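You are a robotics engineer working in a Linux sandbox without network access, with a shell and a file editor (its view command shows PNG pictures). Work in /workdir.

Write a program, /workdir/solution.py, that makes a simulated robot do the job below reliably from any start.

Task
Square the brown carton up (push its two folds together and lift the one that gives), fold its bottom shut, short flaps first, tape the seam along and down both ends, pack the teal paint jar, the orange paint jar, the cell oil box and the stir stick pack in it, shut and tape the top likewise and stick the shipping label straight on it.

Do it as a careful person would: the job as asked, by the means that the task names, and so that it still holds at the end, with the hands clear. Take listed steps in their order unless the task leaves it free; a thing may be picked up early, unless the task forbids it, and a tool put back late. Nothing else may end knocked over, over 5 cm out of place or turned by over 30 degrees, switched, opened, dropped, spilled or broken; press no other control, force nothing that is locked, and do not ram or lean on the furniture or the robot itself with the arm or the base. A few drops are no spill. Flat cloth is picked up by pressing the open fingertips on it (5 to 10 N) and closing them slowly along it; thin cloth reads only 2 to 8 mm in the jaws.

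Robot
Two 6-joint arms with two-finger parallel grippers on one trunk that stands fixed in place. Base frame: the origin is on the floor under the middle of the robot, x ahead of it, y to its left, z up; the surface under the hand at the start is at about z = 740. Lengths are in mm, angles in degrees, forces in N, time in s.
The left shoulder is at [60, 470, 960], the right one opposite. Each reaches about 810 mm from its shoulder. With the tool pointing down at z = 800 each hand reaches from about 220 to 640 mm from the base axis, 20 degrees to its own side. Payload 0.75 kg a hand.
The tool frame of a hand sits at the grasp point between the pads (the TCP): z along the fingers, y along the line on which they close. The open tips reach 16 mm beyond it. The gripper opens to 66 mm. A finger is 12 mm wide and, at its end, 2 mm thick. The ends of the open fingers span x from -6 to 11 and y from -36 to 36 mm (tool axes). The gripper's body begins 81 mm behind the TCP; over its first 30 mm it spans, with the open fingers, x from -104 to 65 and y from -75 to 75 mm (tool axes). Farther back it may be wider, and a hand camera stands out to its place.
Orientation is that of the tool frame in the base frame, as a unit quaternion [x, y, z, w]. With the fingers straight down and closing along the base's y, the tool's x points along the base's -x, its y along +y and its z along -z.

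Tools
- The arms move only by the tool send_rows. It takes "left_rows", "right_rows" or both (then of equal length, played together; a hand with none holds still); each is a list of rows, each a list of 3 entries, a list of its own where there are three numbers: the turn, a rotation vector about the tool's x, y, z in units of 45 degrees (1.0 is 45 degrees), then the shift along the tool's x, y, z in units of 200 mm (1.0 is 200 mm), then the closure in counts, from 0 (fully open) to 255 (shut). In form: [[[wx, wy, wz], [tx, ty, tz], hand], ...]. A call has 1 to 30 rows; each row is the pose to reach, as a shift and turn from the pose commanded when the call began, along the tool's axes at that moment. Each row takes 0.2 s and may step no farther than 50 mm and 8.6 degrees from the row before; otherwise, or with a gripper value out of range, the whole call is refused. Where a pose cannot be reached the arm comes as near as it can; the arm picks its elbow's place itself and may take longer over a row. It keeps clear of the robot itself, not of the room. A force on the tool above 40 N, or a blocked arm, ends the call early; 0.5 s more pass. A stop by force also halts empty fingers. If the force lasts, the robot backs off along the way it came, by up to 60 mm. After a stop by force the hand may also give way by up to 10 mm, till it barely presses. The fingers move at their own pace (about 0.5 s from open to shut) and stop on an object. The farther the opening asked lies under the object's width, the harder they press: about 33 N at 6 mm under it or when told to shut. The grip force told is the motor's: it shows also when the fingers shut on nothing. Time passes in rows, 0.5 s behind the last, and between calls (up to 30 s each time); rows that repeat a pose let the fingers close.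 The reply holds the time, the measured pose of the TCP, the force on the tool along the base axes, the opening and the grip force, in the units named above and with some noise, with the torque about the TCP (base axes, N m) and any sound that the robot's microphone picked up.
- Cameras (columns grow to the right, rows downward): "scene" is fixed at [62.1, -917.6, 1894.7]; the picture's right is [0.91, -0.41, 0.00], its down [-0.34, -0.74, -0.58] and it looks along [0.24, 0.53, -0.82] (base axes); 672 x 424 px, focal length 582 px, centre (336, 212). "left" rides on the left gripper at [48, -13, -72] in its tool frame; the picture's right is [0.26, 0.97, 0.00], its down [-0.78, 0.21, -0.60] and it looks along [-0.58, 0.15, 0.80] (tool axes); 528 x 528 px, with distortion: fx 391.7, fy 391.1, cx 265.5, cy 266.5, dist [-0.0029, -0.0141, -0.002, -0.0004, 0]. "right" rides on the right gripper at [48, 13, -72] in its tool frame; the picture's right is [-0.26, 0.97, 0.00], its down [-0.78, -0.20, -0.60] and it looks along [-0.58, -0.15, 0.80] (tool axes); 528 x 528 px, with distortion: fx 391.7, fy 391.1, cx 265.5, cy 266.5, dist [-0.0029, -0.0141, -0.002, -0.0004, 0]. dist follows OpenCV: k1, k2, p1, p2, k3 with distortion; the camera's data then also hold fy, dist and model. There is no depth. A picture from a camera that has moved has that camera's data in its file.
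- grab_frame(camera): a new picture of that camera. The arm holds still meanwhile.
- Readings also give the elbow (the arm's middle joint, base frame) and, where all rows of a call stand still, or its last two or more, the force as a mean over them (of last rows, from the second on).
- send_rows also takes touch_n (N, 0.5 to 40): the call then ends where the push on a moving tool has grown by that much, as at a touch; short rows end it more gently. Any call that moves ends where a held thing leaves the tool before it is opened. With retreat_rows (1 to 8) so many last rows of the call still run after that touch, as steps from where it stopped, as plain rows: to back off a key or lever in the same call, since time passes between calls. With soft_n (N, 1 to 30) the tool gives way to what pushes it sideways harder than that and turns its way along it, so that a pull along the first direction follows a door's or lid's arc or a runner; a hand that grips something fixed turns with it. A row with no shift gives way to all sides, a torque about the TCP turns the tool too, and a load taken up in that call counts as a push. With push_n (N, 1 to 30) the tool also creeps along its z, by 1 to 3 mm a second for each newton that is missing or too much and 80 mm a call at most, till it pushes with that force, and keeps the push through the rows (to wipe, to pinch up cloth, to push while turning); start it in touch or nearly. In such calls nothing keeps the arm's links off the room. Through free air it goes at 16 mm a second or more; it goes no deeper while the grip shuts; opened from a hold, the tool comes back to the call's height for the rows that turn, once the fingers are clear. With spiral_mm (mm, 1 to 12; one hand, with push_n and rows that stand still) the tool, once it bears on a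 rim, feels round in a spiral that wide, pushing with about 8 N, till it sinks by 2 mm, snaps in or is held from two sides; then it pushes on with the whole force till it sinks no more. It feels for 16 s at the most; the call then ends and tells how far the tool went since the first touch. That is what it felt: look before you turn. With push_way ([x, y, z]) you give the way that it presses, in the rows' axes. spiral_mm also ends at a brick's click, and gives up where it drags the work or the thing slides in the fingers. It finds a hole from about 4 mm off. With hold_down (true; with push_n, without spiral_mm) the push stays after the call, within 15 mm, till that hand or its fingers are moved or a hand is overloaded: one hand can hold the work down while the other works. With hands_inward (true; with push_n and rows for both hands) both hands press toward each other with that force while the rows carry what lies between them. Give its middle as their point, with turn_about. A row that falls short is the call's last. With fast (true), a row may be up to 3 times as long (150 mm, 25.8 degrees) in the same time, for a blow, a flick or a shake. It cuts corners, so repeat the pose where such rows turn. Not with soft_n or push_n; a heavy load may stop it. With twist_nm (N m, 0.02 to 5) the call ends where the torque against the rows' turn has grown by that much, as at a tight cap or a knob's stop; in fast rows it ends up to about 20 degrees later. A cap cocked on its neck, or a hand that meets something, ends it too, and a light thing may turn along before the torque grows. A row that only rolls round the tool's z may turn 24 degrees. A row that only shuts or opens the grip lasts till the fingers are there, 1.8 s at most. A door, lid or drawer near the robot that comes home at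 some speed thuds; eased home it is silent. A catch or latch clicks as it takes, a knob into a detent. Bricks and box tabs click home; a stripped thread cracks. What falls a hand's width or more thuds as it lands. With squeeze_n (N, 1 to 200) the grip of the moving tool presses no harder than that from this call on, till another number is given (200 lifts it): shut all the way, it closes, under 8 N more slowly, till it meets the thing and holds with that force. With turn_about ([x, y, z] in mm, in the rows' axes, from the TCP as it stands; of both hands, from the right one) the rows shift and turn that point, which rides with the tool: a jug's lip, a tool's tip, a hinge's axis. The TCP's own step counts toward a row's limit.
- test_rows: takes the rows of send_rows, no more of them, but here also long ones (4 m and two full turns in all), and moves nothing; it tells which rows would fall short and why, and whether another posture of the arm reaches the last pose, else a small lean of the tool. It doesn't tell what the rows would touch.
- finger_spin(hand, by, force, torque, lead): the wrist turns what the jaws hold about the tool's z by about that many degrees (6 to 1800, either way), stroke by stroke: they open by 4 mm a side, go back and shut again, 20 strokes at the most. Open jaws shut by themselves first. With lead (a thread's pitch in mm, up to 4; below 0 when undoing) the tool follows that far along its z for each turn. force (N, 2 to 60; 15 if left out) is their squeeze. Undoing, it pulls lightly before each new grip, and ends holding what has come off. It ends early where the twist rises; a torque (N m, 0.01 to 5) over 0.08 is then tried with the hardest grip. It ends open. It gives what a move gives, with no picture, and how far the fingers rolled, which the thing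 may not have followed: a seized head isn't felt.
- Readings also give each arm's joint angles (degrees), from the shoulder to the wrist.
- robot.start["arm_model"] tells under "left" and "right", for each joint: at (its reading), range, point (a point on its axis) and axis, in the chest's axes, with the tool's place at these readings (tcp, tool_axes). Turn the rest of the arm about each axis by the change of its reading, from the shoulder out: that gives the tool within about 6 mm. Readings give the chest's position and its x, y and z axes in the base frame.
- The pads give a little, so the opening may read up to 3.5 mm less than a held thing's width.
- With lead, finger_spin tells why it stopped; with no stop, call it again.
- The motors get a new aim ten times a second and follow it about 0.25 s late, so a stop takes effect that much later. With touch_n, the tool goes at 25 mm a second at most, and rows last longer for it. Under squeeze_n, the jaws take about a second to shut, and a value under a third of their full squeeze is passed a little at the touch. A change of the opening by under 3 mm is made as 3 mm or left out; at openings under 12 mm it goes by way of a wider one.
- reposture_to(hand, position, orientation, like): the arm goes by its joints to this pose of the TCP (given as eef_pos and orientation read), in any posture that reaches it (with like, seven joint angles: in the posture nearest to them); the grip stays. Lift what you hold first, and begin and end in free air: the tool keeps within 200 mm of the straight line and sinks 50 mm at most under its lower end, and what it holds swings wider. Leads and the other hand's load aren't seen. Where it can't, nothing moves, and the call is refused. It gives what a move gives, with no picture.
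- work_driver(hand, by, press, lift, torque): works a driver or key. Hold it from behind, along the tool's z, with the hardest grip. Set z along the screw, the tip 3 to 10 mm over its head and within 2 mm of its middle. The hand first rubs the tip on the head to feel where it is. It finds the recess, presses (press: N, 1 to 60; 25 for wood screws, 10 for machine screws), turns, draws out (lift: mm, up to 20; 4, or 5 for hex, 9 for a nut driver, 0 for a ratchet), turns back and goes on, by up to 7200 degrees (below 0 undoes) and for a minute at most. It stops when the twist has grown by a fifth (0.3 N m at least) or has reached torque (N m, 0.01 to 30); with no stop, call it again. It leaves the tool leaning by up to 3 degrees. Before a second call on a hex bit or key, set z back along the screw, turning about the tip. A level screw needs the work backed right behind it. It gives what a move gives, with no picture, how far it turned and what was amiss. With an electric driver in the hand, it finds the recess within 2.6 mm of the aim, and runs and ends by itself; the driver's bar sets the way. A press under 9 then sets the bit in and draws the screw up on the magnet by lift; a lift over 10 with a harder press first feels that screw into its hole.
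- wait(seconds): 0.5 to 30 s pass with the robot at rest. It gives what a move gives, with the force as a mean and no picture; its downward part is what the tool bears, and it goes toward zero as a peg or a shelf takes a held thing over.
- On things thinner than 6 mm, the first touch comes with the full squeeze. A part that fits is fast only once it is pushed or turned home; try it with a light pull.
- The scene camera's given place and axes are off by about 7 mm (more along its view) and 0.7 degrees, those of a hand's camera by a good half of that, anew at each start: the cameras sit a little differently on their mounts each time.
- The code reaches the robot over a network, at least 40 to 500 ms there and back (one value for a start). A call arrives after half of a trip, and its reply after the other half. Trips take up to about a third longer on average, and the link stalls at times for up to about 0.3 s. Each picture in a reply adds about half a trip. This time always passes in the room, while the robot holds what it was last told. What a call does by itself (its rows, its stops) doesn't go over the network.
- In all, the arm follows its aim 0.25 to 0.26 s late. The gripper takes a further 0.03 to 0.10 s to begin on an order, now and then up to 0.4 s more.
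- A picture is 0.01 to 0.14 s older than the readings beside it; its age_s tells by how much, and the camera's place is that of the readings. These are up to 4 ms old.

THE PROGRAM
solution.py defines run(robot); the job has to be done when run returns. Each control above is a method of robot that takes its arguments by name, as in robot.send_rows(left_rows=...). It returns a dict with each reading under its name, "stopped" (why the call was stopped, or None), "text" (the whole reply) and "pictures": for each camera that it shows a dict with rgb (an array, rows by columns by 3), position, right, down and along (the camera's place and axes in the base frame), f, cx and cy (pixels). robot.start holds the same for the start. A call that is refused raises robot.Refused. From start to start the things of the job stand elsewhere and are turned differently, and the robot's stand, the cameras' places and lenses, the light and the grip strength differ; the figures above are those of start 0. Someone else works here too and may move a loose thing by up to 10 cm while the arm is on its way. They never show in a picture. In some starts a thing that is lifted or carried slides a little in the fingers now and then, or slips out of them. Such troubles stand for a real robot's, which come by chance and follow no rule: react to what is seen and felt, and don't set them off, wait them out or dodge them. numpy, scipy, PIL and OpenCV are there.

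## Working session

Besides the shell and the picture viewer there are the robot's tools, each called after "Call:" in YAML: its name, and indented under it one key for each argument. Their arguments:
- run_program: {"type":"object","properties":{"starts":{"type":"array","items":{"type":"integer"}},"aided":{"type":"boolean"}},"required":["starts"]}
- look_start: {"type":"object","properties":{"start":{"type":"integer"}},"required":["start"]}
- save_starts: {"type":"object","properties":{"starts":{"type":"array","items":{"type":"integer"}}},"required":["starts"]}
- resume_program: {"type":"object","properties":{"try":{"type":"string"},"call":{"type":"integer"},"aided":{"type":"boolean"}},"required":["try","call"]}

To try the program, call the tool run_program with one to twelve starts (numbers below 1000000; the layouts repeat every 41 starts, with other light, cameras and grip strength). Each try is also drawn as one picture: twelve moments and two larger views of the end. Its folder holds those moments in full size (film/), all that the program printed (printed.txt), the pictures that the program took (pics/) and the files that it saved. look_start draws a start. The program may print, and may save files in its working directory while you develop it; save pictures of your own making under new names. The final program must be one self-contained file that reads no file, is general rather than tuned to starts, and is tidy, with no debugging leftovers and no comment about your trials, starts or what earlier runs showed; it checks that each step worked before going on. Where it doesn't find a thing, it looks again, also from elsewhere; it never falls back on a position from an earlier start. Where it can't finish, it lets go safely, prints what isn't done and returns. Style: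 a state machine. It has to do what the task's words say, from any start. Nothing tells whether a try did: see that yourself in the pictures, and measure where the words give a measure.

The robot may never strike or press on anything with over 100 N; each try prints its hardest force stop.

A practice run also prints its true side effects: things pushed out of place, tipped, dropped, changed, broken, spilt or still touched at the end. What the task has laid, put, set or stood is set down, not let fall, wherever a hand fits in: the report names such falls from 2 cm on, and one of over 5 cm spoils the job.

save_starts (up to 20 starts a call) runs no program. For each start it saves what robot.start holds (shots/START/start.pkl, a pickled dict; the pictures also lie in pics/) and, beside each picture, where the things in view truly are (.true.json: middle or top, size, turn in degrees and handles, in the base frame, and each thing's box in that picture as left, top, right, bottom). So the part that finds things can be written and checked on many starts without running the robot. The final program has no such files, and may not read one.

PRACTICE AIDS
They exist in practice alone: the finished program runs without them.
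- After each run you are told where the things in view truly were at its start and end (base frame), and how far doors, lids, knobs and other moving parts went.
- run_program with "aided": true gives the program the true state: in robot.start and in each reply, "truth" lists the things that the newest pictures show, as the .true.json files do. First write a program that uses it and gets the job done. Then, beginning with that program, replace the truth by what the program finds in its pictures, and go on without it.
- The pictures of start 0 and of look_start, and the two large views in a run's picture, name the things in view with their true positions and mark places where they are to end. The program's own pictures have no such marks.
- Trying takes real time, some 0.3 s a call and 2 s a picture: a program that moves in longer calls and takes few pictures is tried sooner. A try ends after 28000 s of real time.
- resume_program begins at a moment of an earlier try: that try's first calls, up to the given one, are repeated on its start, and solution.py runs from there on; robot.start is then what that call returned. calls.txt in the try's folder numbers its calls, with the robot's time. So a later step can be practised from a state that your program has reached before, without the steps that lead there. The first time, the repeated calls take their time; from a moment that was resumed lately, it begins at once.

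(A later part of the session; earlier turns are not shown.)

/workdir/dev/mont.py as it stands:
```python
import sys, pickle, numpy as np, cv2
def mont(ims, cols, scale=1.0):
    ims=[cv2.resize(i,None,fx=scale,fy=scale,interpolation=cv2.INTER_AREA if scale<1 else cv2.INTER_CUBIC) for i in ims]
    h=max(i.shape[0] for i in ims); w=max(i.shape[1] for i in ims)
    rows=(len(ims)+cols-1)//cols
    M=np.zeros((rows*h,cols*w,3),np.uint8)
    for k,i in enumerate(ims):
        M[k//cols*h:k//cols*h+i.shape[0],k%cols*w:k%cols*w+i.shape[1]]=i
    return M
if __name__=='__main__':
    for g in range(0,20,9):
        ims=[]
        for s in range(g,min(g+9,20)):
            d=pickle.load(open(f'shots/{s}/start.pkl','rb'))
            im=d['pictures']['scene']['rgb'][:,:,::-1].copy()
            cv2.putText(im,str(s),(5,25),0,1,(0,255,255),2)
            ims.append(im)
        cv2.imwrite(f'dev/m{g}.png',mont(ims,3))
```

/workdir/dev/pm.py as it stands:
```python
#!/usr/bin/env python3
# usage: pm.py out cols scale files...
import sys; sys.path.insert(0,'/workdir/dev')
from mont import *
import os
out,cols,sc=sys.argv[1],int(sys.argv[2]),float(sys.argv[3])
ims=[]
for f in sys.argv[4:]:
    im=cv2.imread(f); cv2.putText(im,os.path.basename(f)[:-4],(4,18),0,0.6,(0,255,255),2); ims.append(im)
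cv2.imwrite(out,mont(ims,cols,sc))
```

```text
truly, at the end (base frame, mm): brown carton middle [460.0, -135.0, 792.0], turned -39.0 degrees; shipping label middle [435.0, -166.0, 845.0], turned -127.0 degrees; brown carton back top flap middle [389.0, -227.0, 843.0], turned to 90.4 degrees (shut 90.0, open 0.0); red tape gun middle [486.0, -605.0, 777.0], turned -5.0 degrees; tape gun board middle [481.0, -614.0, 744.0], turned -98.0 degrees; brown carton front top flap middle [436.0, -165.0, 843.0], turned to 90.4 degrees (shut 90.0, open 0.0)
truly, parts that move: brown carton left bottom flap turns from 90 (shut) to 0 (open) degrees: 0 at the start, -0.2 to 158.3 on the way, 89.7 at the end; brown carton front bottom flap turns from 90 (shut) to 0 (open) degrees: 0 at the start, -2.2 to 90.5 on the way, 90 at the end; brown carton left wall turns from 90 (shut) to 0 (open) degrees: 2 at the start, 2 to 135 on the way, 89.1 at the end; brown carton back bottom flap turns from 90 (shut) to 0 (open) degrees: 0 at the start, -17.5 to 90.5 on the way, 90 at the end; brown carton back wall turns from 90 (shut) to 0 (open) degrees: 178 at the start, 45 to 178 on the way, 90.9 at the end; brown carton left top flap turns from 90 (shut) to 0 (open) degrees: 0 at the start, 0 to 159.3 on the way, 91.2 at the end; brown carton front top flap turns from 90 (shut) to 0 (open) degrees: 0 at the start, -1.5 to 90.5 on the way, 90.4 at the end; brown carton back top flap turns from 90 (shut) to 0 (open) degrees: 0 at the start, -1.2 to 90.5 on the way, 90.4 at the end
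clear space: something is in the way of the fingers

start 332: the program ran to its end; ended at 2336 s after 1076 calls; force stops 0; side effects: none; picture: runs/152_start332/film.png
truly, at the start (base frame, mm): brown carton middle [414.0, -203.0, 742.0], turned -97.0 degrees; teal paint jar middle [340.0, 51.0, 769.0], turned 71.0 degrees; brown carton inside top [370.0, -197.0, 818.0], turned -97.0 degrees; orange paint jar middle [373.0, 146.0, 769.0], turned 71.0 degrees; cell oil box middle [429.0, 4.0, 766.0], turned 71.0 degrees; stir stick pack middle [463.0, 101.0, 761.0], turned 71.0 degrees; shipping label middle [606.0, 106.0, 815.0], turned -91.0 degrees; order board middle [408.0, 80.0, 744.0], turned 71.0 degrees; brown carton left bottom flap middle [333.0, -162.0, 748.0], turned to 0.0 degrees (shut 90.0, open 0.0); brown carton left wall middle [417.0, -173.0, 748.0], turned to 2.0 degrees (shut 90.0, open 0.0); brown carton front bottom flap middle [326.0, -192.0, 742.0], turned to 0.0 degrees (shut 90.0, open 0.0); brown carton back bottom flap middle [307.0, -340.0, 751.0], turned to 0.0 degrees (shut 90.0, open 0.0); brown carton back wall middle [395.0, -351.0, 751.0], turned to 178.0 degrees (shut 90.0, open 0.0); brown carton left top flap middle [502.0, -183.0, 748.0], turned to 0.0 degrees (shut 90.0, open 0.0); brown carton front top flap middle [502.0, -214.0, 742.0], turned to 0.0 degrees (shut 90.0, open 0.0); brown carton back top flap middle [483.0, -362.0, 751.0], turned to 0.0 degrees (shut 90.0, open 0.0)
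truly, at the end (base frame, mm): brown carton middle [458.0, -139.0, 792.0], turned -38.0 degrees; shipping label middle [433.0, -172.0, 845.0], turned -127.0 degrees; brown carton back top flap middle [388.0, -230.0, 843.0], turned to 90.5 degrees (shut 90.0, open 0.0); red tape gun middle [502.0, -561.0, 777.0], turned 20.0 degrees; brown carton back wall middle [364.0, -260.0, 792.0], turned to 90.7 degrees (shut 90.0, open 0.0); tape gun board middle [487.0, -574.0, 744.0], turned -74.0 degrees; brown carton front top flap middle [435.0, -169.0, 843.0], turned to 90.6 degrees (shut 90.0, open 0.0); brown carton left top flap middle [358.0, -156.0, 836.0], turned to 94.8 degrees (shut 90.0, open 0.0)
truly, parts that move: brown carton left bottom flap turns from 90 (shut) to 0 (open) degrees: 0 at the start, 0 to 158.2 on the way, 89.7 at the end; brown carton left wall turns from 90 (shut) to 0 (open) degrees: 2 at the start, 2 to 135 on the way, 89.3 at the end; brown carton front bottom flap turns from 90 (shut) to 0 (open) degrees: 0 at the start, -2.1 to 90.8 on the way, 90 at the end; brown carton back bottom flap turns from 90 (shut) to 0 (open) degrees: 0 at the start, -19.3 to 90.7 on the way, 90 at the end; brown carton back wall turns from 90 (shut) to 0 (open) degrees: 178 at the start, 45 to 178 on the way, 90.7 at the end; brown carton left top flap turns from 90 (shut) to 0 (open) degrees: 0 at the start, 0 to 160.2 on the way, 94.8 at the end; brown carton front top flap turns from 90 (shut) to 0 (open) degrees: 0 at the start, -1.6 to 90.7 on the way, 90.6 at the end; brown carton back top flap turns from 90 (shut) to 0 (open) degrees: 0 at the start, -1 to 90.6 on the way, 90.5 at the end
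fold bottom short flaps: a short flap does not go in far enough
pack teal jar: the teal paint jar seems to have moved

start 333: the program ran to its end; ended at 1814 s after 945 calls; force stops 0; side effects: none; picture: runs/152_start333/film.png
truly, at the start (base frame, mm): brown carton middle [457.0, -317.0, 742.0], turned -59.0 degrees; teal paint jar middle [445.0, 121.0, 769.0], turned -96.0 degrees; brown carton inside top [419.0, -340.0, 818.0], turned -59.0 degrees; orange paint jar middle [434.0, 21.0, 769.0], turned -96.0 degrees; cell oil box middle [347.0, 146.0, 766.0], turned -96.0 degrees; stir stick pack middle [336.0, 44.0, 761.0], turned -96.0 degrees; shipping label middle [564.0, -69.0, 815.0], turned -80.0 degrees; order board middle [385.0, 77.0, 744.0], turned -96.0 degrees; brown carton left bottom flap middle [369.0, -335.0, 748.0], turned to 0.0 degrees (shut 90.0, open 0.0); brown carton front bottom flap middle [381.0, -362.0, 742.0], turned to 0.0 degrees (shut 90.0, open 0.0); brown carton left wall middle [441.0, -291.0, 748.0], turned to 2.0 degrees (shut 90.0, open 0.0); brown carton back bottom flap middle [458.0, -491.0, 751.0], turned to 0.0 degrees (shut 90.0, open 0.0); brown carton back wall middle [534.0, -445.0, 751.0], turned to 178.0 degrees (shut 90.0, open 0.0); brown carton left top flap middle [514.0, -247.0, 748.0], turned to 0.0 degrees (shut 90.0, open 0.0); brown carton right bottom flap middle [477.0, -515.0, 744.0], turned to -0.0 degrees (shut 90.0, open 0.0); brown carton front top flap middle [533.0, -271.0, 742.0], turned to 0.0 degrees (shut 90.0, open 0.0)
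truly, at the end (base frame, mm): brown carton middle [405.0, -229.0, 792.0], turned -46.0 degrees; shipping label middle [374.0, -259.0, 845.0], turned 44.0 degrees; brown carton right top flap middle [399.0, -334.0, 835.0], turned to 95.9 degrees (shut 90.0, open 0.0); brown carton back top flap middle [325.0, -312.0, 843.0], turned to 90.5 degrees (shut 90.0, open 0.0); brown carton front top flap middle [378.0, -255.0, 843.0], turned to 90.4 degrees (shut 90.0, open 0.0); brown carton right wall middle [426.0, -360.0, 792.0], turned to 88.4 degrees (shut 90.0, open 0.0); brown carton back wall middle [298.0, -338.0, 792.0], turned to 91.6 degrees (shut 90.0, open 0.0); brown carton left top flap middle [304.0, -234.0, 838.0], turned to 91.9 degrees (shut 90.0, open 0.0); brown carton left wall middle [277.0, -207.0, 792.0], turned to 88.4 degrees (shut 90.0, open 0.0)
truly, parts that move: brown carton left bottom flap turns from 90 (shut) to 0 (open) degrees: 0 at the start, 0 to 158.3 on the way, 89.7 at the end; brown carton front bottom flap turns from 90 (shut) to 0 (open) degrees: 0 at the start, -2.5 to 90.4 on the way, 90 at the end; brown carton left wall turns from 90 (shut) to 0 (open) degrees: 2 at the start, 2 to 135 on the way, 88.4 at the end; brown carton back bottom flap turns from 90 (shut) to 0 (open) degrees: 0 at the start, -15.1 to 90.5 on the way, 90 at the end; brown carton back wall turns from 90 (shut) to 0 (open) degrees: 178 at the start, 45 to 178 on the way, 91.6 at the end; brown carton left top flap turns from 90 (shut) to 0 (open) degrees: 0 at the start, 0 to 159.2 on the way, 91.9 at the end; brown carton right bottom flap turns from 90 (shut) to 0 (open) degrees: -0 at the start, -0 to 166.7 on the way, 89.7 at the end; brown carton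 front top flap turns from 90 (shut) to 0 (open) degrees: 0 at the start, -1.7 to 90.5 on the way, 90.4 at the end

start 334: the program ran to its end; ended at 1861 s after 937 calls; force stops 0; side effects: none; picture: runs/152_start334/film.png
truly, at the start (base frame, mm): brown carton middle [370.0, -148.0, 742.0], turned -75.0 degrees; teal paint jar middle [424.0, 224.0, 769.0], turned -90.0 degrees; brown carton inside top [327.0, -159.0, 818.0], turned -75.0 degrees; orange paint jar middle [424.0, 124.0, 769.0], turned -90.0 degrees; cell oil box middle [324.0, 239.0, 766.0], turned -90.0 degrees; stir stick pack middle [324.0, 136.0, 761.0], turned -90.0 degrees; shipping label middle [546.0, 136.0, 815.0], turned -82.0 degrees; order board middle [369.0, 174.0, 744.0], turned -90.0 degrees; brown carton left bottom flap middle [280.0, -140.0, 748.0], turned to 0.0 degrees (shut 90.0, open 0.0); brown carton left wall middle [362.0, -118.0, 748.0], turned to 2.0 degrees (shut 90.0, open 0.0); brown carton front bottom flap middle [284.0, -170.0, 742.0], turned to 0.0 degrees (shut 90.0, open 0.0); brown carton left top flap middle [444.0, -97.0, 748.0], turned to 0.0 degrees (shut 90.0, open 0.0); brown carton front top flap middle [456.0, -125.0, 742.0], turned to 0.0 degrees (shut 90.0, open 0.0); brown carton back wall middle [408.0, -293.0, 751.0], turned to 178.0 degrees (shut 90.0, open 0.0); brown carton back bottom flap middle [322.0, -315.0, 751.0], turned to 0.0 degrees (shut 90.0, open 0.0); label feeder middle [571.0, 139.0, 777.0], turned -82.0 degrees
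truly, at the end (base frame, mm): brown carton middle [406.0, -102.0, 792.0], turned -37.0 degrees; shipping label middle [379.0, -139.0, 845.0], turned -128.0 degrees; red tape gun middle [441.0, -506.0, 777.0], turned 16.0 degrees; tape gun board middle [439.0, -517.0, 744.0], turned -77.0 degrees; brown carton back top flap middle [340.0, -196.0, 843.0], turned to 90.4 degrees (shut 90.0, open 0.0); brown carton back wall middle [317.0, -227.0, 792.0], turned to 91.9 degrees (shut 90.0, open 0.0); brown carton front top flap middle [383.0, -132.0, 843.0], turned to 90.4 degrees (shut 90.0, open 0.0); rumpled yellow t-shirt middle [607.0, 333.0, 776.0], its own corners (two of the hem, then the upper outer ends) [[607.0, 413.0, 742.0], [618.0, 340.0, 742.0], [515.0, 286.0, 741.0], [690.0, 388.0, 741.0]], the middle of its top edge [594.0, 251.0, 745.0], 19% lying open
truly, parts that move: brown carton left bottom flap turns from 90 (shut) to 0 (open) degrees: 0 at the start, 0 to 157.5 on the way, 89.7 at the end; brown carton left wall turns from 90 (shut) to 0 (open) degrees: 2 at the start, 2 to 135 on the way, 88.1 at the end; brown carton front bottom flap turns from 90 (shut) to 0 (open) degrees: 0 at the start, -2.7 to 90.4 on the way, 89.9 at the end; brown carton left top flap turns from 90 (shut) to 0 (open) degrees: 0 at the start, 0 to 157.9 on the way, 91.4 at the end; brown carton front top flap turns from 90 (shut) to 0 (open) degrees: 0 at the start, -1.3 to 90.4 on the way, 90.4 at the end; brown carton back wall turns from 90 (shut) to 0 (open) degrees: 178 at the start, 45 to 178 on the way, 91.9 at the end; brown carton back bottom flap turns from 90 (shut) to 0 (open) degrees: 0 at the start, -20.5 to 90.6 on the way, 89.9 at the end; brown carton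 back top flap turns from 90 (shut) to 0 (open) degrees: 0 at the start, -1.3 to 90.5 on the way, 90.4 at the end

start 335: the program ran to its end; ended at 1821 s after 877 calls; force stops 0; side effects: none; picture: runs/152_start335/film.png
truly, at the start (base frame, mm): brown carton middle [393.0, -88.0, 742.0], turned -87.0 degrees; teal paint jar middle [440.0, 258.0, 769.0], turned -91.0 degrees; brown carton inside top [349.0, -90.0, 818.0], turned -87.0 degrees; orange paint jar middle [438.0, 158.0, 769.0], turned -91.0 degrees; cell oil box middle [341.0, 275.0, 766.0], turned -91.0 degrees; stir stick pack middle [339.0, 172.0, 761.0], turned -91.0 degrees; shipping label middle [576.0, 122.0, 815.0], turned -91.0 degrees; brown carton left bottom flap middle [307.0, -62.0, 748.0], turned to 0.0 degrees (shut 90.0, open 0.0); brown carton left wall middle [392.0, -58.0, 748.0], turned to 2.0 degrees (shut 90.0, open 0.0); brown carton front bottom flap middle [305.0, -92.0, 742.0], turned to 0.0 degrees (shut 90.0, open 0.0); order board middle [384.0, 209.0, 744.0], turned -91.0 degrees; brown carton left top flap middle [477.0, -53.0, 748.0], turned to 0.0 degrees (shut 90.0, open 0.0); brown carton front top flap middle [482.0, -83.0, 742.0], turned to 0.0 degrees (shut 90.0, open 0.0); brown carton back bottom flap middle [312.0, -242.0, 751.0], turned to 0.0 degrees (shut 90.0, open 0.0); brown carton back wall middle [401.0, -238.0, 751.0], turned to 178.0 degrees (shut 90.0, open 0.0); brown carton right bottom flap middle [318.0, -272.0, 744.0], turned to -0.0 degrees (shut 90.0, open 0.0)
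truly, at the end (base frame, mm): shipping label middle [380.0, -137.0, 845.0], turned -128.0 degrees; red tape gun middle [457.0, -584.0, 777.0], turned -11.0 degrees; brown carton back top flap middle [335.0, -197.0, 843.0], turned to 90.5 degrees (shut 90.0, open 0.0); brown carton right top flap middle [412.0, -209.0, 835.0], turned to 95.9 degrees (shut 90.0, open 0.0); tape gun board middle [452.0, -590.0, 744.0], turned -104.0 degrees; brown carton back wall middle [312.0, -227.0, 792.0], turned to 91.1 degrees (shut 90.0, open 0.0); brown carton right wall middle [442.0, -232.0, 792.0], turned to 88.9 degrees (shut 90.0, open 0.0); brown carton front top flap middle [381.0, -135.0, 843.0], turned to 90.7 degrees (shut 90.0, open 0.0)
truly, parts that move: brown carton left bottom flap turns from 90 (shut) to 0 (open) degrees: 0 at the start, 0 to 161.5 on the way, 89.7 at the end; brown carton left wall turns from 90 (shut) to 0 (open) degrees: 2 at the start, 2 to 135 on the way, 88.9 at the end; brown carton front bottom flap turns from 90 (shut) to 0 (open) degrees: 0 at the start, -2.4 to 90.6 on the way, 90 at the end; brown carton left top flap turns from 90 (shut) to 0 (open) degrees: 0 at the start, 0 to 159.9 on the way, 97.1 at the end; brown carton front top flap turns from 90 (shut) to 0 (open) degrees: 0 at the start, -1.7 to 90.8 on the way, 90.7 at the end; brown carton back bottom flap turns from 90 (shut) to 0 (open) degrees: 0 at the start, -17.2 to 90.8 on the way, 90 at the end; brown carton back wall turns from 90 (shut) to 0 (open) degrees: 178 at the start, 45 to 178 on the way, 91.1 at the end; brown carton right bottom flap turns from 90 (shut) to 0 (open) degrees: -0 at the start, -0 to 168.7 on the way, 89.7 at the end

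start 336: the program ran to its end; ended at 1631 s after 936 calls; force stops 0; side effects: none; picture: runs/152_start336/film.png
truly, at the start (base frame, mm): brown carton middle [380.0, -189.0, 742.0], turned -86.0 degrees; teal paint jar middle [333.0, 196.0, 769.0], turned -9.0 degrees; brown carton inside top [336.0, -193.0, 818.0], turned -86.0 degrees; orange paint jar middle [432.0, 180.0, 769.0], turned -9.0 degrees; cell oil box middle [303.0, 100.0, 766.0], turned -9.0 degrees; stir stick pack middle [404.0, 84.0, 761.0], turned -9.0 degrees; shipping label middle [554.0, 53.0, 815.0], turned -90.0 degrees; brown carton left bottom flap middle [293.0, -166.0, 748.0], turned to 0.0 degrees (shut 90.0, open 0.0); brown carton left wall middle [378.0, -159.0, 748.0], turned to 2.0 degrees (shut 90.0, open 0.0); brown carton front bottom flap middle [292.0, -196.0, 742.0], turned to 0.0 degrees (shut 90.0, open 0.0); brown carton left top flap middle [462.0, -152.0, 748.0], turned to 0.0 degrees (shut 90.0, open 0.0); order board middle [374.0, 134.0, 744.0], turned -9.0 degrees; brown carton front top flap middle [469.0, -182.0, 742.0], turned to 0.0 degrees (shut 90.0, open 0.0); brown carton back bottom flap middle [303.0, -346.0, 751.0], turned to 0.0 degrees (shut 90.0, open 0.0); brown carton back wall middle [392.0, -339.0, 751.0], turned to 178.0 degrees (shut 90.0, open 0.0); brown carton right bottom flap middle [310.0, -375.0, 744.0], turned to -0.0 degrees (shut 90.0, open 0.0)
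truly, at the end (base frame, mm): brown carton middle [411.0, -105.0, 792.0], turned -40.0 degrees; shipping label middle [385.0, -139.0, 845.0], turned -130.0 degrees; red tape gun middle [446.0, -568.0, 777.0], turned 2.0 degrees; brown carton right top flap middle [415.0, -208.0, 837.0], turned to 93.8 degrees (shut 90.0, open 0.0); brown carton back top flap middle [338.0, -194.0, 843.0], turned to 90.5 degrees (shut 90.0, open 0.0); tape gun board middle [440.0, -577.0, 744.0], turned -90.0 degrees; brown carton right wall middle [445.0, -233.0, 792.0], turned to 90.0 degrees (shut 90.0, open 0.0); brown carton back wall middle [313.0, -224.0, 792.0], turned to 90.0 degrees (shut 90.0, open 0.0); brown carton front top flap middle [387.0, -135.0, 843.0], turned to 90.5 degrees (shut 90.0, open 0.0)
truly, parts that move: brown carton left bottom flap turns from 90 (shut) to 0 (open) degrees: 0 at the start, 0 to 157.1 on the way, 89.7 at the end; brown carton left wall turns from 90 (shut) to 0 (open) degrees: 2 at the start, 2 to 135 on the way, 90 at the end; brown carton front bottom flap turns from 90 (shut) to 0 (open) degrees: 0 at the start, -2.1 to 90.6 on the way, 90 at the end; brown carton left top flap turns from 90 (shut) to 0 (open) degrees: 0 at the start, 0 to 160.8 on the way, 93.4 at the end; brown carton front top flap turns from 90 (shut) to 0 (open) degrees: 0 at the start, -1.5 to 90.6 on the way, 90.5 at the end; brown carton back bottom flap turns from 90 (shut) to 0 (open) degrees: 0 at the start, -19.9 to 90.7 on the way, 90 at the end; brown carton back wall turns from 90 (shut) to 0 (open) degrees: 178 at the start, 45 to 178 on the way, 90 at the end; brown carton right bottom flap turns from 90 (shut) to 0 (open) degrees: -0 at the start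, -0 to 168.1 on the way, 89.7 at the end
pack stir sticks: stopped in row 6 (right hand): the held thing left the tool; the commanded pose is now the measured one

start 337: the program ran to its end; ended at 1705 s after 881 calls; force stops 0; side effects: order board was pushed out of place; picture: runs/152_start337/film.png
truly, at the start (base frame, mm): brown carton middle [395.0, -256.0, 742.0], turned -62.0 degrees; teal paint jar middle [428.0, -37.0, 769.0], turned -177.0 degrees; brown carton inside top [356.0, -277.0, 818.0], turned -62.0 degrees; orange paint jar middle [328.0, -43.0, 769.0], turned -177.0 degrees; cell oil box middle [437.0, 64.0, 766.0], turned -177.0 degrees; stir stick pack middle [335.0, 58.0, 761.0], turned -177.0 degrees; shipping label middle [548.0, 16.0, 815.0], turned -82.0 degrees; brown carton back wall middle [466.0, -388.0, 751.0], turned to 178.0 degrees (shut 90.0, open 0.0); brown carton back bottom flap middle [388.0, -430.0, 751.0], turned to 0.0 degrees (shut 90.0, open 0.0); brown carton right bottom flap middle [406.0, -455.0, 744.0], turned to -0.0 degrees (shut 90.0, open 0.0); brown carton right wall middle [481.0, -414.0, 744.0], turned to 2.0 degrees (shut 90.0, open 0.0); order board middle [375.0, 15.0, 744.0], turned -177.0 degrees; brown carton back top flap middle [545.0, -346.0, 751.0], turned to 0.0 degrees (shut 90.0, open 0.0); brown carton front bottom flap middle [317.0, -298.0, 742.0], turned to 0.0 degrees (shut 90.0, open 0.0); brown carton left bottom flap middle [306.0, -269.0, 748.0], turned to 0.0 degrees (shut 90.0, open 0.0); brown carton left wall middle [381.0, -229.0, 748.0], turned to 2.0 degrees (shut 90.0, open 0.0)
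truly, at the end (base frame, mm): brown carton middle [315.0, -152.0, 866.0], turned -34.0 degrees; teal paint jar middle [428.0, 91.0, 769.0], turned 179.0 degrees; brown carton inside top [358.0, -88.0, 911.0], turned -34.0 degrees; orange paint jar middle [329.0, 81.0, 769.0], turned 179.0 degrees; cell oil box middle [445.0, 192.0, 766.0], turned 179.0 degrees; stir stick pack middle [339.0, 208.0, 761.0], turned -172.0 degrees; shipping label middle [548.0, 16.0, 815.0], turned -82.0 degrees; brown carton right bottom flap middle [418.0, -127.0, 911.0], turned to 93.8 degrees (shut 90.0, open 0.0); brown carton front bottom flap middle [336.0, -120.0, 917.0], turned to 90.3 degrees (shut 90.0, open 0.0); red tape gun middle [462.0, -655.0, 777.0], turned -4.0 degrees; brown carton right wall middle [449.0, -150.0, 866.0], turned to 87.5 degrees (shut 90.0, open 0.0); tape gun board middle [460.0, -666.0, 744.0], turned -97.0 degrees
truly, parts that move: brown carton back wall turns from 90 (shut) to 0 (open) degrees: 178 at the start, 45 to 178 on the way, 92.5 at the end; brown carton back bottom flap turns from 90 (shut) to 0 (open) degrees: 0 at the start, -19.4 to 90.4 on the way, 90.4 at the end; brown carton right bottom flap turns from 90 (shut) to 0 (open) degrees: -0 at the start, -0 to 166.3 on the way, 93.8 at the end; brown carton right wall turns from 90 (shut) to 0 (open) degrees: 2 at the start, 2 to 135 on the way, 87.5 at the end; brown carton back top flap turns from 90 (shut) to 0 (open) degrees: 0 at the start, -0.7 to 5.4 on the way, 1.7 at the end; brown carton front bottom flap turns from 90 (shut) to 0 (open) degrees: 0 at the start, -2.1 to 90.3 on the way, 90.3 at the end; brown carton left bottom flap turns from 90 (shut) to 0 (open)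 degrees: 0 at the start, 0 to 158.9 on the way, 90.9 at the end; brown carton left wall turns from 90 (shut) to 0 (open) degrees: 2 at the start, 2 to 135 on the way, 87.5 at the end
tape bottom: the tape does not cover the seam
tape bottom: the tape does not cover the seam
tape bottom: the tape does not cover the seam
tape bottom: the tape does not cover the seam
tape bottom: the tape does not cover the seam
tape bottom: the tape does not cover the seam
not done: tape bottom, turn over, pack teal jar, pack orange jar, pack cell oil, pack stir sticks, fold top short flaps, fold top long flaps, tape top, stick label, check label, press label, restore board

start 361: the program ran to its end; ended at 1845 s after 951 calls; force stops 0; side effects: none; picture: runs/152_start361/film.png
truly, at the start (base frame, mm): teal paint jar middle [302.0, 136.0, 769.0], turned 14.0 degrees; brown carton inside top [437.0, -316.0, 818.0], turned 1.0 degrees; orange paint jar middle [399.0, 160.0, 769.0], turned 14.0 degrees; cell oil box middle [312.0, 35.0, 766.0], turned 14.0 degrees; stir stick pack middle [412.0, 60.0, 761.0], turned 14.0 degrees; shipping label middle [578.0, -34.0, 815.0], turned -101.0 degrees; order board middle [364.0, 95.0, 744.0], turned 14.0 degrees; brown carton left bottom flap middle [407.0, -356.0, 748.0], turned to 0.0 degrees (shut 90.0, open 0.0); brown carton front bottom flap middle [437.0, -360.0, 742.0], turned to 0.0 degrees (shut 90.0, open 0.0); brown carton left wall middle [406.0, -271.0, 748.0], turned to 2.0 degrees (shut 90.0, open 0.0); brown carton back bottom flap middle [587.0, -358.0, 751.0], turned to 0.0 degrees (shut 90.0, open 0.0); brown carton left top flap middle [405.0, -186.0, 748.0], turned to 0.0 degrees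 (shut 90.0, open 0.0); brown carton right bottom flap middle [617.0, -354.0, 744.0], turned to -0.0 degrees (shut 90.0, open 0.0); brown carton back wall middle [586.0, -269.0, 751.0], turned to 178.0 degrees (shut 90.0, open 0.0); brown carton front top flap middle [435.0, -182.0, 742.0], turned to 0.0 degrees (shut 90.0, open 0.0); red tape gun middle [449.0, -695.0, 777.0], turned 23.0 degrees
truly, at the end (base frame, mm): brown carton middle [406.0, -102.0, 792.0], turned -38.0 degrees; shipping label middle [380.0, -136.0, 845.0], turned -128.0 degrees; brown carton right top flap middle [413.0, -206.0, 836.0], turned to 94.6 degrees (shut 90.0, open 0.0); brown carton back top flap middle [337.0, -195.0, 843.0], turned to 90.4 degrees (shut 90.0, open 0.0); brown carton right wall middle [444.0, -229.0, 792.0], turned to 88.8 degrees (shut 90.0, open 0.0); brown carton back wall middle [313.0, -225.0, 792.0], turned to 91.2 degrees (shut 90.0, open 0.0); red tape gun middle [452.0, -692.0, 777.0], turned 25.0 degrees; brown carton front top flap middle [382.0, -132.0, 843.0], turned to 90.5 degrees (shut 90.0, open 0.0)
truly, parts that move: brown carton left bottom flap turns from 90 (shut) to 0 (open) degrees: 0 at the start, 0 to 158.7 on the way, 89.7 at the end; brown carton front bottom flap turns from 90 (shut) to 0 (open) degrees: 0 at the start, -2.1 to 90.5 on the way, 90 at the end; brown carton left wall turns from 90 (shut) to 0 (open) degrees: 2 at the start, 2 to 135 on the way, 88.8 at the end; brown carton back bottom flap turns from 90 (shut) to 0 (open) degrees: 0 at the start, -19.2 to 90.6 on the way, 90 at the end; brown carton left top flap turns from 90 (shut) to 0 (open) degrees: 0 at the start, 0 to 157.4 on the way, 93.6 at the end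; brown carton right bottom flap turns from 90 (shut) to 0 (open) degrees: -0 at the start, -0.1 to 167.6 on the way, 89.7 at the end; brown carton back wall turns from 90 (shut) to 0 (open) degrees: 178 at the start, 45 to 178 on the way, 91.2 at the end; brown carton front top flap turns from 90 (shut) to 0 (open) degrees: 0 at the start, -1.7 to 90.6 on the way, 90.5 at the end

start 362: the program ran to its end; ended at 622 s after 295 calls; force stops 6, the hardest at 42 N; side effects: order board was pushed out of place; picture: runs/152_start362/film.png
truly, at the start (base frame, mm): brown carton middle [413.0, -319.0, 742.0], turned -101.0 degrees; teal paint jar middle [440.0, -33.0, 769.0], turned -87.0 degrees; brown carton inside top [369.0, -310.0, 818.0], turned -101.0 degrees; orange paint jar middle [444.0, -132.0, 769.0], turned -87.0 degrees; cell oil box middle [339.0, -22.0, 766.0], turned -87.0 degrees; stir stick pack middle [344.0, -125.0, 761.0], turned -87.0 degrees; shipping label middle [558.0, -95.0, 815.0], turned -98.0 degrees; brown carton back bottom flap middle [297.0, -449.0, 751.0], turned to 0.0 degrees (shut 90.0, open 0.0); brown carton back wall middle [385.0, -466.0, 751.0], turned to 178.0 degrees (shut 90.0, open 0.0); brown carton front bottom flap middle [326.0, -302.0, 742.0], turned to 0.0 degrees (shut 90.0, open 0.0); brown carton left bottom flap middle [335.0, -273.0, 748.0], turned to 0.0 degrees (shut 90.0, open 0.0); brown carton left wall middle [418.0, -289.0, 748.0], turned to 2.0 degrees (shut 90.0, open 0.0); brown carton back top flap middle [472.0, -483.0, 751.0], turned to 0.0 degrees (shut 90.0, open 0.0); brown carton front top flap middle [500.0, -336.0, 742.0], turned to 0.0 degrees (shut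 90.0, open 0.0); brown carton left top flap middle [502.0, -305.0, 748.0], turned to 0.0 degrees (shut 90.0, open 0.0); order board middle [387.0, -85.0, 744.0], turned -87.0 degrees
truly, at the end (base frame, mm): brown carton middle [382.0, -215.0, 742.0], turned -105.0 degrees; teal paint jar middle [447.0, 195.0, 769.0], turned -89.0 degrees; brown carton inside top [338.0, -204.0, 818.0], turned -105.0 degrees; orange paint jar middle [449.0, 95.0, 769.0], turned -89.0 degrees; cell oil box middle [347.0, 209.0, 766.0], turned -89.0 degrees; stir stick pack middle [349.0, 106.0, 761.0], turned -89.0 degrees; shipping label middle [561.0, -91.0, 815.0], turned -99.0 degrees; brown carton back top flap middle [430.0, -382.0, 751.0], turned to 0.0 degrees (shut 90.0, open 0.0); brown carton back wall middle [344.0, -360.0, 751.0], turned to 178.0 degrees (shut 90.0, open 0.0); brown carton back bottom flap middle [258.0, -338.0, 751.0], turned to 0.0 degrees (shut 90.0, open 0.0); red tape gun middle [458.0, -717.0, 777.0], turned -5.0 degrees
truly, parts that move: brown carton back bottom flap turns from 90 (shut) to 0 (open) degrees: 0 at the start, 0 to 0 on the way, 0 at the end; brown carton back wall turns from 90 (shut) to 0 (open) degrees: 178 at the start, 178 to 178 on the way, 178 at the end; brown carton front bottom flap turns from 90 (shut) to 0 (open) degrees: 0 at the start, 0 to 0 on the way, -0 at the end; brown carton left bottom flap turns from 90 (shut) to 0 (open) degrees: 0 at the start, 0 to 0.4 on the way, 0.4 at the end; brown carton left wall turns from 90 (shut) to 0 (open) degrees: 2 at the start, 2 to 2 on the way, 2 at the end; brown carton back top flap turns from 90 (shut) to 0 (open) degrees: 0 at the start, 0 to 0 on the way, 0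 at the end; brown carton front top flap turns from 90 (shut) to 0 (open) degrees: 0 at the start, 0 to 0.1 on the way, 0 at the end; brown carton left top flap turns from 90 (shut) to 0 (open) degrees: 0 at the start, 0 to 0.2 on the way, 0.2 at the end
bring carton: stopped in row 7 (right hand): the force on the tool passed its limit at 42 N (the readings are from after the stop); the commanded pose is now the measured one
bring carton: stopped in row 6 (right hand): the force on the tool passed its limit at 42 N (the readings are from after the stop); the commanded pose is now the measured one
bring carton: stopped in row 6 (right hand): the force on the tool passed its limit at 41 N (the readings are from after the stop); the commanded pose is now the measured one
bring carton: stopped in row 6 (right hand): the force on the tool passed its limit at 40 N (the readings are from after the stop); the commanded pose is now the measured one
bring carton: stopped in row 6 (right hand): the force on the tool passed its limit at 42 N (the readings are from after the stop); the commanded pose is now the measured one
bring carton: stopped in row 6 (right hand): the force on the tool passed its limit at 40 N (the readings are from after the stop); the commanded pose is now the measured one
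not done: bring carton, square up, stand up, fold bottom short flaps, fold bottom long flaps, tape bottom, turn over, pack teal jar, pack orange jar, pack cell oil, pack stir sticks, fold top short flaps, fold top long flaps, tape top, stick label, check label, press label, restore board
```

```bash
cd /workdir && wc -l src/*.py && cat src/74_tape.py
```

```text
   143 src/00_head.py
   185 src/10_arm.py
   201 src/20_rig.py
    73 src/25_route.py
   246 src/30_calib.py
   215 src/40_vision.py
   122 src/50_model.py
   172 src/65_job.py
   199 src/68_room.py
   179 src/70_erect.py
   207 src/72_flaps.py
   179 src/74_tape.py
   227 src/76_pack.py
   140 src/78_label.py
    79 src/90_main.py
  2567 total
# ---------------------------------------------------------------- taping

ROLL, ROLLER = vec(131, 26, 0), vec(236, -35, 0)    # from the handle's middle
HANDLE = 24
BITE = vec(40, 0, -4)
GRIP = Pose(vec(39, 0, -6), aim(0, 37, 180))    # once the gun has drooped
GUN_OUTLINE = [(x, y, z) for z in (-29, 29) for x, y in (
    (248, -35), (236, -47), (189, 25), (173, 64), (134, 80), (95, 64))]
STRIP = np.vstack([drum(24, -24, 24) + ROLLER, cuboid(1, 1, -24, 24) + (160, 20, 0)])

# The roller's way: s, h, the handle's slope, how far the gun yields in the
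# grip, the lean of the surface's normal toward the left end, and the force.
READY = ((-165, 50, 90), (-165, 10, 90), (-150, -40, 93), (-136, -64, 93))
NEAR_END = ((-120, -66, 93, 1, -90, 1), (-119, -62, 93, 6.5, -90, 6),
            (-119, -44, 93, 6.5, -90, 6), (-119, -26, 93, 6.5, -90, 6),
            (-119, -10, 93, 6.5, -90, 6), (-121, -8, 92, 1, -90, 0),
            (-120, 8, 87, 1, -90, 0), (-112, 18, 80, 1, 0, 0),
            (-96, 17, 75, 1, 0, 0), (-94, 10, 74, 1, 0, 13),
            (-79, 10, 70, 1, 0, 13), (-55, 10, 66, 2, 0, 13))
ALONG = ((-25, 10, 66, 2, 0, 13), (10, 10, 65, 2, 0, 13), (45, 10, 63, 2, 0, 13),
         (75, 10, 60, 3, 0, 12), (100, 10, 57, 3, 0, 12))
FAR_END = ((102, 15, 55, 0, 0, 0), (122, 13, 51, 0, 0, 0),
           (128, 2, 48, 0, 0, 0), (126, -12, 45, 0, 0, 0),
           (119, -13, 42, -2, 90, 1), (119, -13, 41, -5.5, 90, 6),
           (119, -30, 41, -5.5, 90, 6), (119, -46, 41, -5.5, 90, 6),
           (119, -63, 41, -5.5, 90, 6))
CUT = ((119, -64, 52, -5.5, 90, 5), (122, -64, 60, -5.5, 90, 5))
AWAY = ((148, -60, 64), (142, 45, 72), (-60, 70, 68))


def gun_ways(values):
    """The right hand's options to come down on the handle."""
    gun = frame(values, HANDLE_HEIGHT)
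    return [[bite.raised(110), bite.raised(22), bite] for off in (0, 5, -5, 10, -10)
            for bite in [gun.then(Pose(BITE, aim(off, 55, 180)))]]


def take_gun(job):
    """Lift the gun in a light grip, so that it droops until its handle bears
    against the palm, and only then hold it fast."""
    rig, right = job.rig, job.right
    gun = job.find_again(GUN, right, distance=360)
    right.grip = OPEN
    poses = job.enter(right, *gun_ways(gun), enough=5)
    job.confirm(GUN, right)
    above = right.goal
    rig.reach(right, poses[1], mm=20)
    rig.track(right=[poses[2].raised(8), poses[2]])
    job.grasp(right, above, squeeze_n=16)
    right.carry(4.3, GRIP.local(vec(115, 10, 0)), GRIP.local(vec(*GUN_OUTLINE)))
    rig.go(right, poses[0], mm=12)
    rig.grip(right, SHUT, squeeze_n=200)
    check_grip(right, GUN.name, HANDLE)
    if max(frame(gun).apart(frame(job.gun_home))) > 20:
        poses, above = choose(right, gun_ways(job.gun_home), 5)
        job.taken[right] = Taken(above, poses[2], right.gap)
        job.seen[GUN.name] = job.gun_home


def sight_gun(job):
    """The right hand's pose in the gun's axes, as the left camera sees it. A
    glare may hide the top of the roll."""
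    def grip(tilt, x, z):
        return Pose(GRIP.p + (x, 0, z), rot_y(tilt) @ GRIP.R)

    def parts(tilt, x, z, glare=0):
        gun = job.right.pose.raised(-TABLE).then(grip(tilt, x, z).inverse())
        return [gun.at(drum(108, -24, 24) + ROLL + (glare, 0, 0)), gun.at(STRIP)]

    shape = Shape("tape", TAPE, 360, parts, more=1, play=(2, 2, .01))
    views = [job.rig.look(job.left)]
    quality, values = best_of(fit(shape, (0, 0, 0, tilt, 0, 0), views, 35, 99)
                              for tilt in (0, -5, 4))
    require(quality > .35 and abs(values[3]) < 9, "the gun sits badly in the hand")
    return grip(*values[3:])


def rolling(box, grip, s, h, slope, lag=0):
    """The hand's pose that has the roller over the seam and the handle rising
    ahead by a slope, when the gun yields in the grip by the angle lag."""
    def axes(angle):
        down = -cos(angle) * box.along - sin(angle) * UP
        return np.c_[down, np.cross(down, box.across), -box.across]

    return Pose(box.at(s, 0, h) - axes(slope) @ (ROLLER - grip.p),
                axes(slope + lag) @ grip.R)


def roll_along(job, grip, way):
    rig, right, box = job.rig, job.right, job.box
    right.pusher = grip.local(ROLLER)
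    for *key, lean, force in way:
        normal = sin(lean) * box.along + cos(lean) * UP
        rig.play(rig.plan(None, rolling(box, grip, *key), 6, 2.5),
                 push={right: -force * normal})
        require(right.lag < 25, "the gun is caught")
        rig.learn(right, .35)


def seam_holds(box):
    """The left hand's options to press both long flaps down with open jaws, and
    then to make room for the gun and press on the far one."""
    return [[tips_at(box.at(62, n, h), box.aim(180, dip)) for n, h in (
        (0, 85), (0, 55), (0, 42), (0, 30), (0, 18), (0, 9), (0, 4),
        (0, 34), (75, 39))]
        + [tips_at(box.at(15, 54, h), box.aim(115, 49, roll)) for h in (30, -1)]
        for dip in (42, 34) for roll in (-90, 90)]


def hold_beside(job, way):
    rig, left = job.rig, job.left
    rig.go(left, way[0], mm=8)
    left.grip = SHUT
    rig.reach(left, way[1:3], mm=15)
    rig.go(left, way[3], mm=8, relax=False)
    rig.move(way[3], push={left: -15 * UP}, relax=False)


def lay_tape(job):
    """Run the gun up the right end, along the seam and down the left end."""
    rig, left, right, box = job.rig, job.left, job.right, job.box

    def poses(grip, way):
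        return [rolling(box, grip, *key[:4]) for key in way]

    whole = READY + NEAR_END + ALONG + FAR_END + AWAY
    left.grip = OPEN
    hold = job.enter(left, *seam_holds(box))
    rig.settle(left)
    job.enter(right, poses(GRIP, whole))
    check_grip(right, GUN.name, HANDLE)
    grip = sight_gun(job)
    require(right.follow(right.goal, poses(grip, whole)),
            "the gun sits badly in the hand")
    job.confirm_box(left)
    rig.track(left=hold[1:7])
    rig.move(hold[6], push={left: -20 * UP}, relax=False)
    rig.reach(right, poses(grip, READY[1:]), mm=14)
    roll_along(job, grip, NEAR_END)
    hold_beside(job, hold[7:])
    roll_along(job, grip, ALONG + FAR_END)
    rig.heard.clear()
    for key in CUT:
        if "snap" not in "".join(rig.heard):
            roll_along(job, grip, [key])
    rig.go(right, poses(grip, AWAY), mm=15)
    rig.go(left, left.target.backed(70))


def shows_tape(view, box, s, h):
    """Tape is redder than the card on both sides of it."""
    red, green, _ = sample(view.rgb, view.pixels(np.array([
        [box.at(s, middle + n, h) for n in range(-9, 10, 2)]
        for middle in (0, -50, 50)]))).mean(1).T + 1
    return red[0] / green[0] > 1.045 * max(red[1:] / green[1:])


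def check_tape(job):
    job.find_box()
    box = job.box
    for arm, end in ((job.left, LEFT), (job.right, RIGHT)):
        view = job.watch(arm, box.at(end * HALF_LONG, 0, 0), 280,
                         *azimuth(-end * box.along) - vec(0, 20, 40))
        require(all(shows_tape(view, box, end * s, 0) for s in range(5, 96, 15)),
                "the tape does not cover the seam")
        require(all(shows_tape(view, box, end * HALF_LONG, h) for h in (-14, -36)),
                "the tape does not reach down both ends")


def tape(job):
    """Tape the seam along and down both ends."""
    place_box(job, spot_for(job), 25, 6)
    take_gun(job)
    lay_tape(job)
    job.put_back(job.right)
    check_tape(job)
    job.flaps = ALL_DOWN
```

```bash
cd /workdir && cat runs/152_start337/printed.txt | head -40; ls runs/152_start337/pics | grep png | tail -40
```

```text
tape bottom: the tape does not cover the seam
tape bottom: the tape does not cover the seam
tape bottom: the tape does not cover the seam
tape bottom: the tape does not cover the seam
tape bottom: the tape does not cover the seam
tape bottom: the tape does not cover the seam
not done: tape bottom, turn over, pack teal jar, pack orange jar, pack cell oil, pack stir sticks, fold top short flaps, fold top long flaps, tape top, stick label, check label, press label, restore board
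656_scene.png
666_left.png
668_right.png
669_scene.png
671_right.png
672_scene.png
674_right.png
687_left.png
688_left.png
689_scene.png
741_left.png
744_right.png
745_scene.png
747_left.png
753_left.png
755_right.png
756_scene.png
758_right.png
759_scene.png
761_right.png
775_left.png
776_left.png
777_scene.png
829_left.png
832_right.png
833_scene.png
835_left.png
841_left.png
843_right.png
844_scene.png
846_right.png
847_scene.png
849_right.png
862_left.png
863_left.png
864_scene.png
915_left.png
918_right.png
919_scene.png
921_left.png
```

```bash
cd /workdir && ls runs/152_start337/pics | grep png | head -80 | tr '\n' ' '; python dev/pm.py dev/a.png 3 1 runs/152_start337/pics/{747,835,921}_left.png runs/152_start337/pics/{741,829}_left.png runs/152_start337/pics/744_right.png
```

```text
000_left.png 000_right.png 000_scene.png 003_scene.png 005_scene.png 007_left.png 010_left.png 012_left.png 015_left.png 017_left.png 020_left.png 022_left.png 025_left.png 027_left.png 030_left.png 032_left.png 035_left.png 037_left.png 042_left.png 045_left.png 049_right.png 052_right.png 054_right.png 057_right.png 059_right.png 062_right.png 064_right.png 068_right.png 071_right.png 073_right.png 076_right.png 078_right.png 081_right.png 083_right.png 086_right.png 093_left.png 096_left.png 099_right.png 102_right.png 104_right.png 106_scene.png 108_left.png 109_scene.png 111_left.png 112_scene.png 114_left.png 115_scene.png 117_left.png 118_scene.png 120_left.png 121_scene.png 131_left.png 132_scene.png 142_left.png 143_scene.png 153_left.png 154_scene.png 164_left.png 165_scene.png 175_left.png 176_scene.png 178_left.png 180_right.png 181_scene.png 192_left.png 194_right.png 195_scene.png 207_left.png 209_right.png 210_scene.png 213_left.png 214_right.png 215_scene.png 253_left.png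 256_right.png 257_scene.png 259_left.png 261_right.png 262_scene.png 265_right.png 
```

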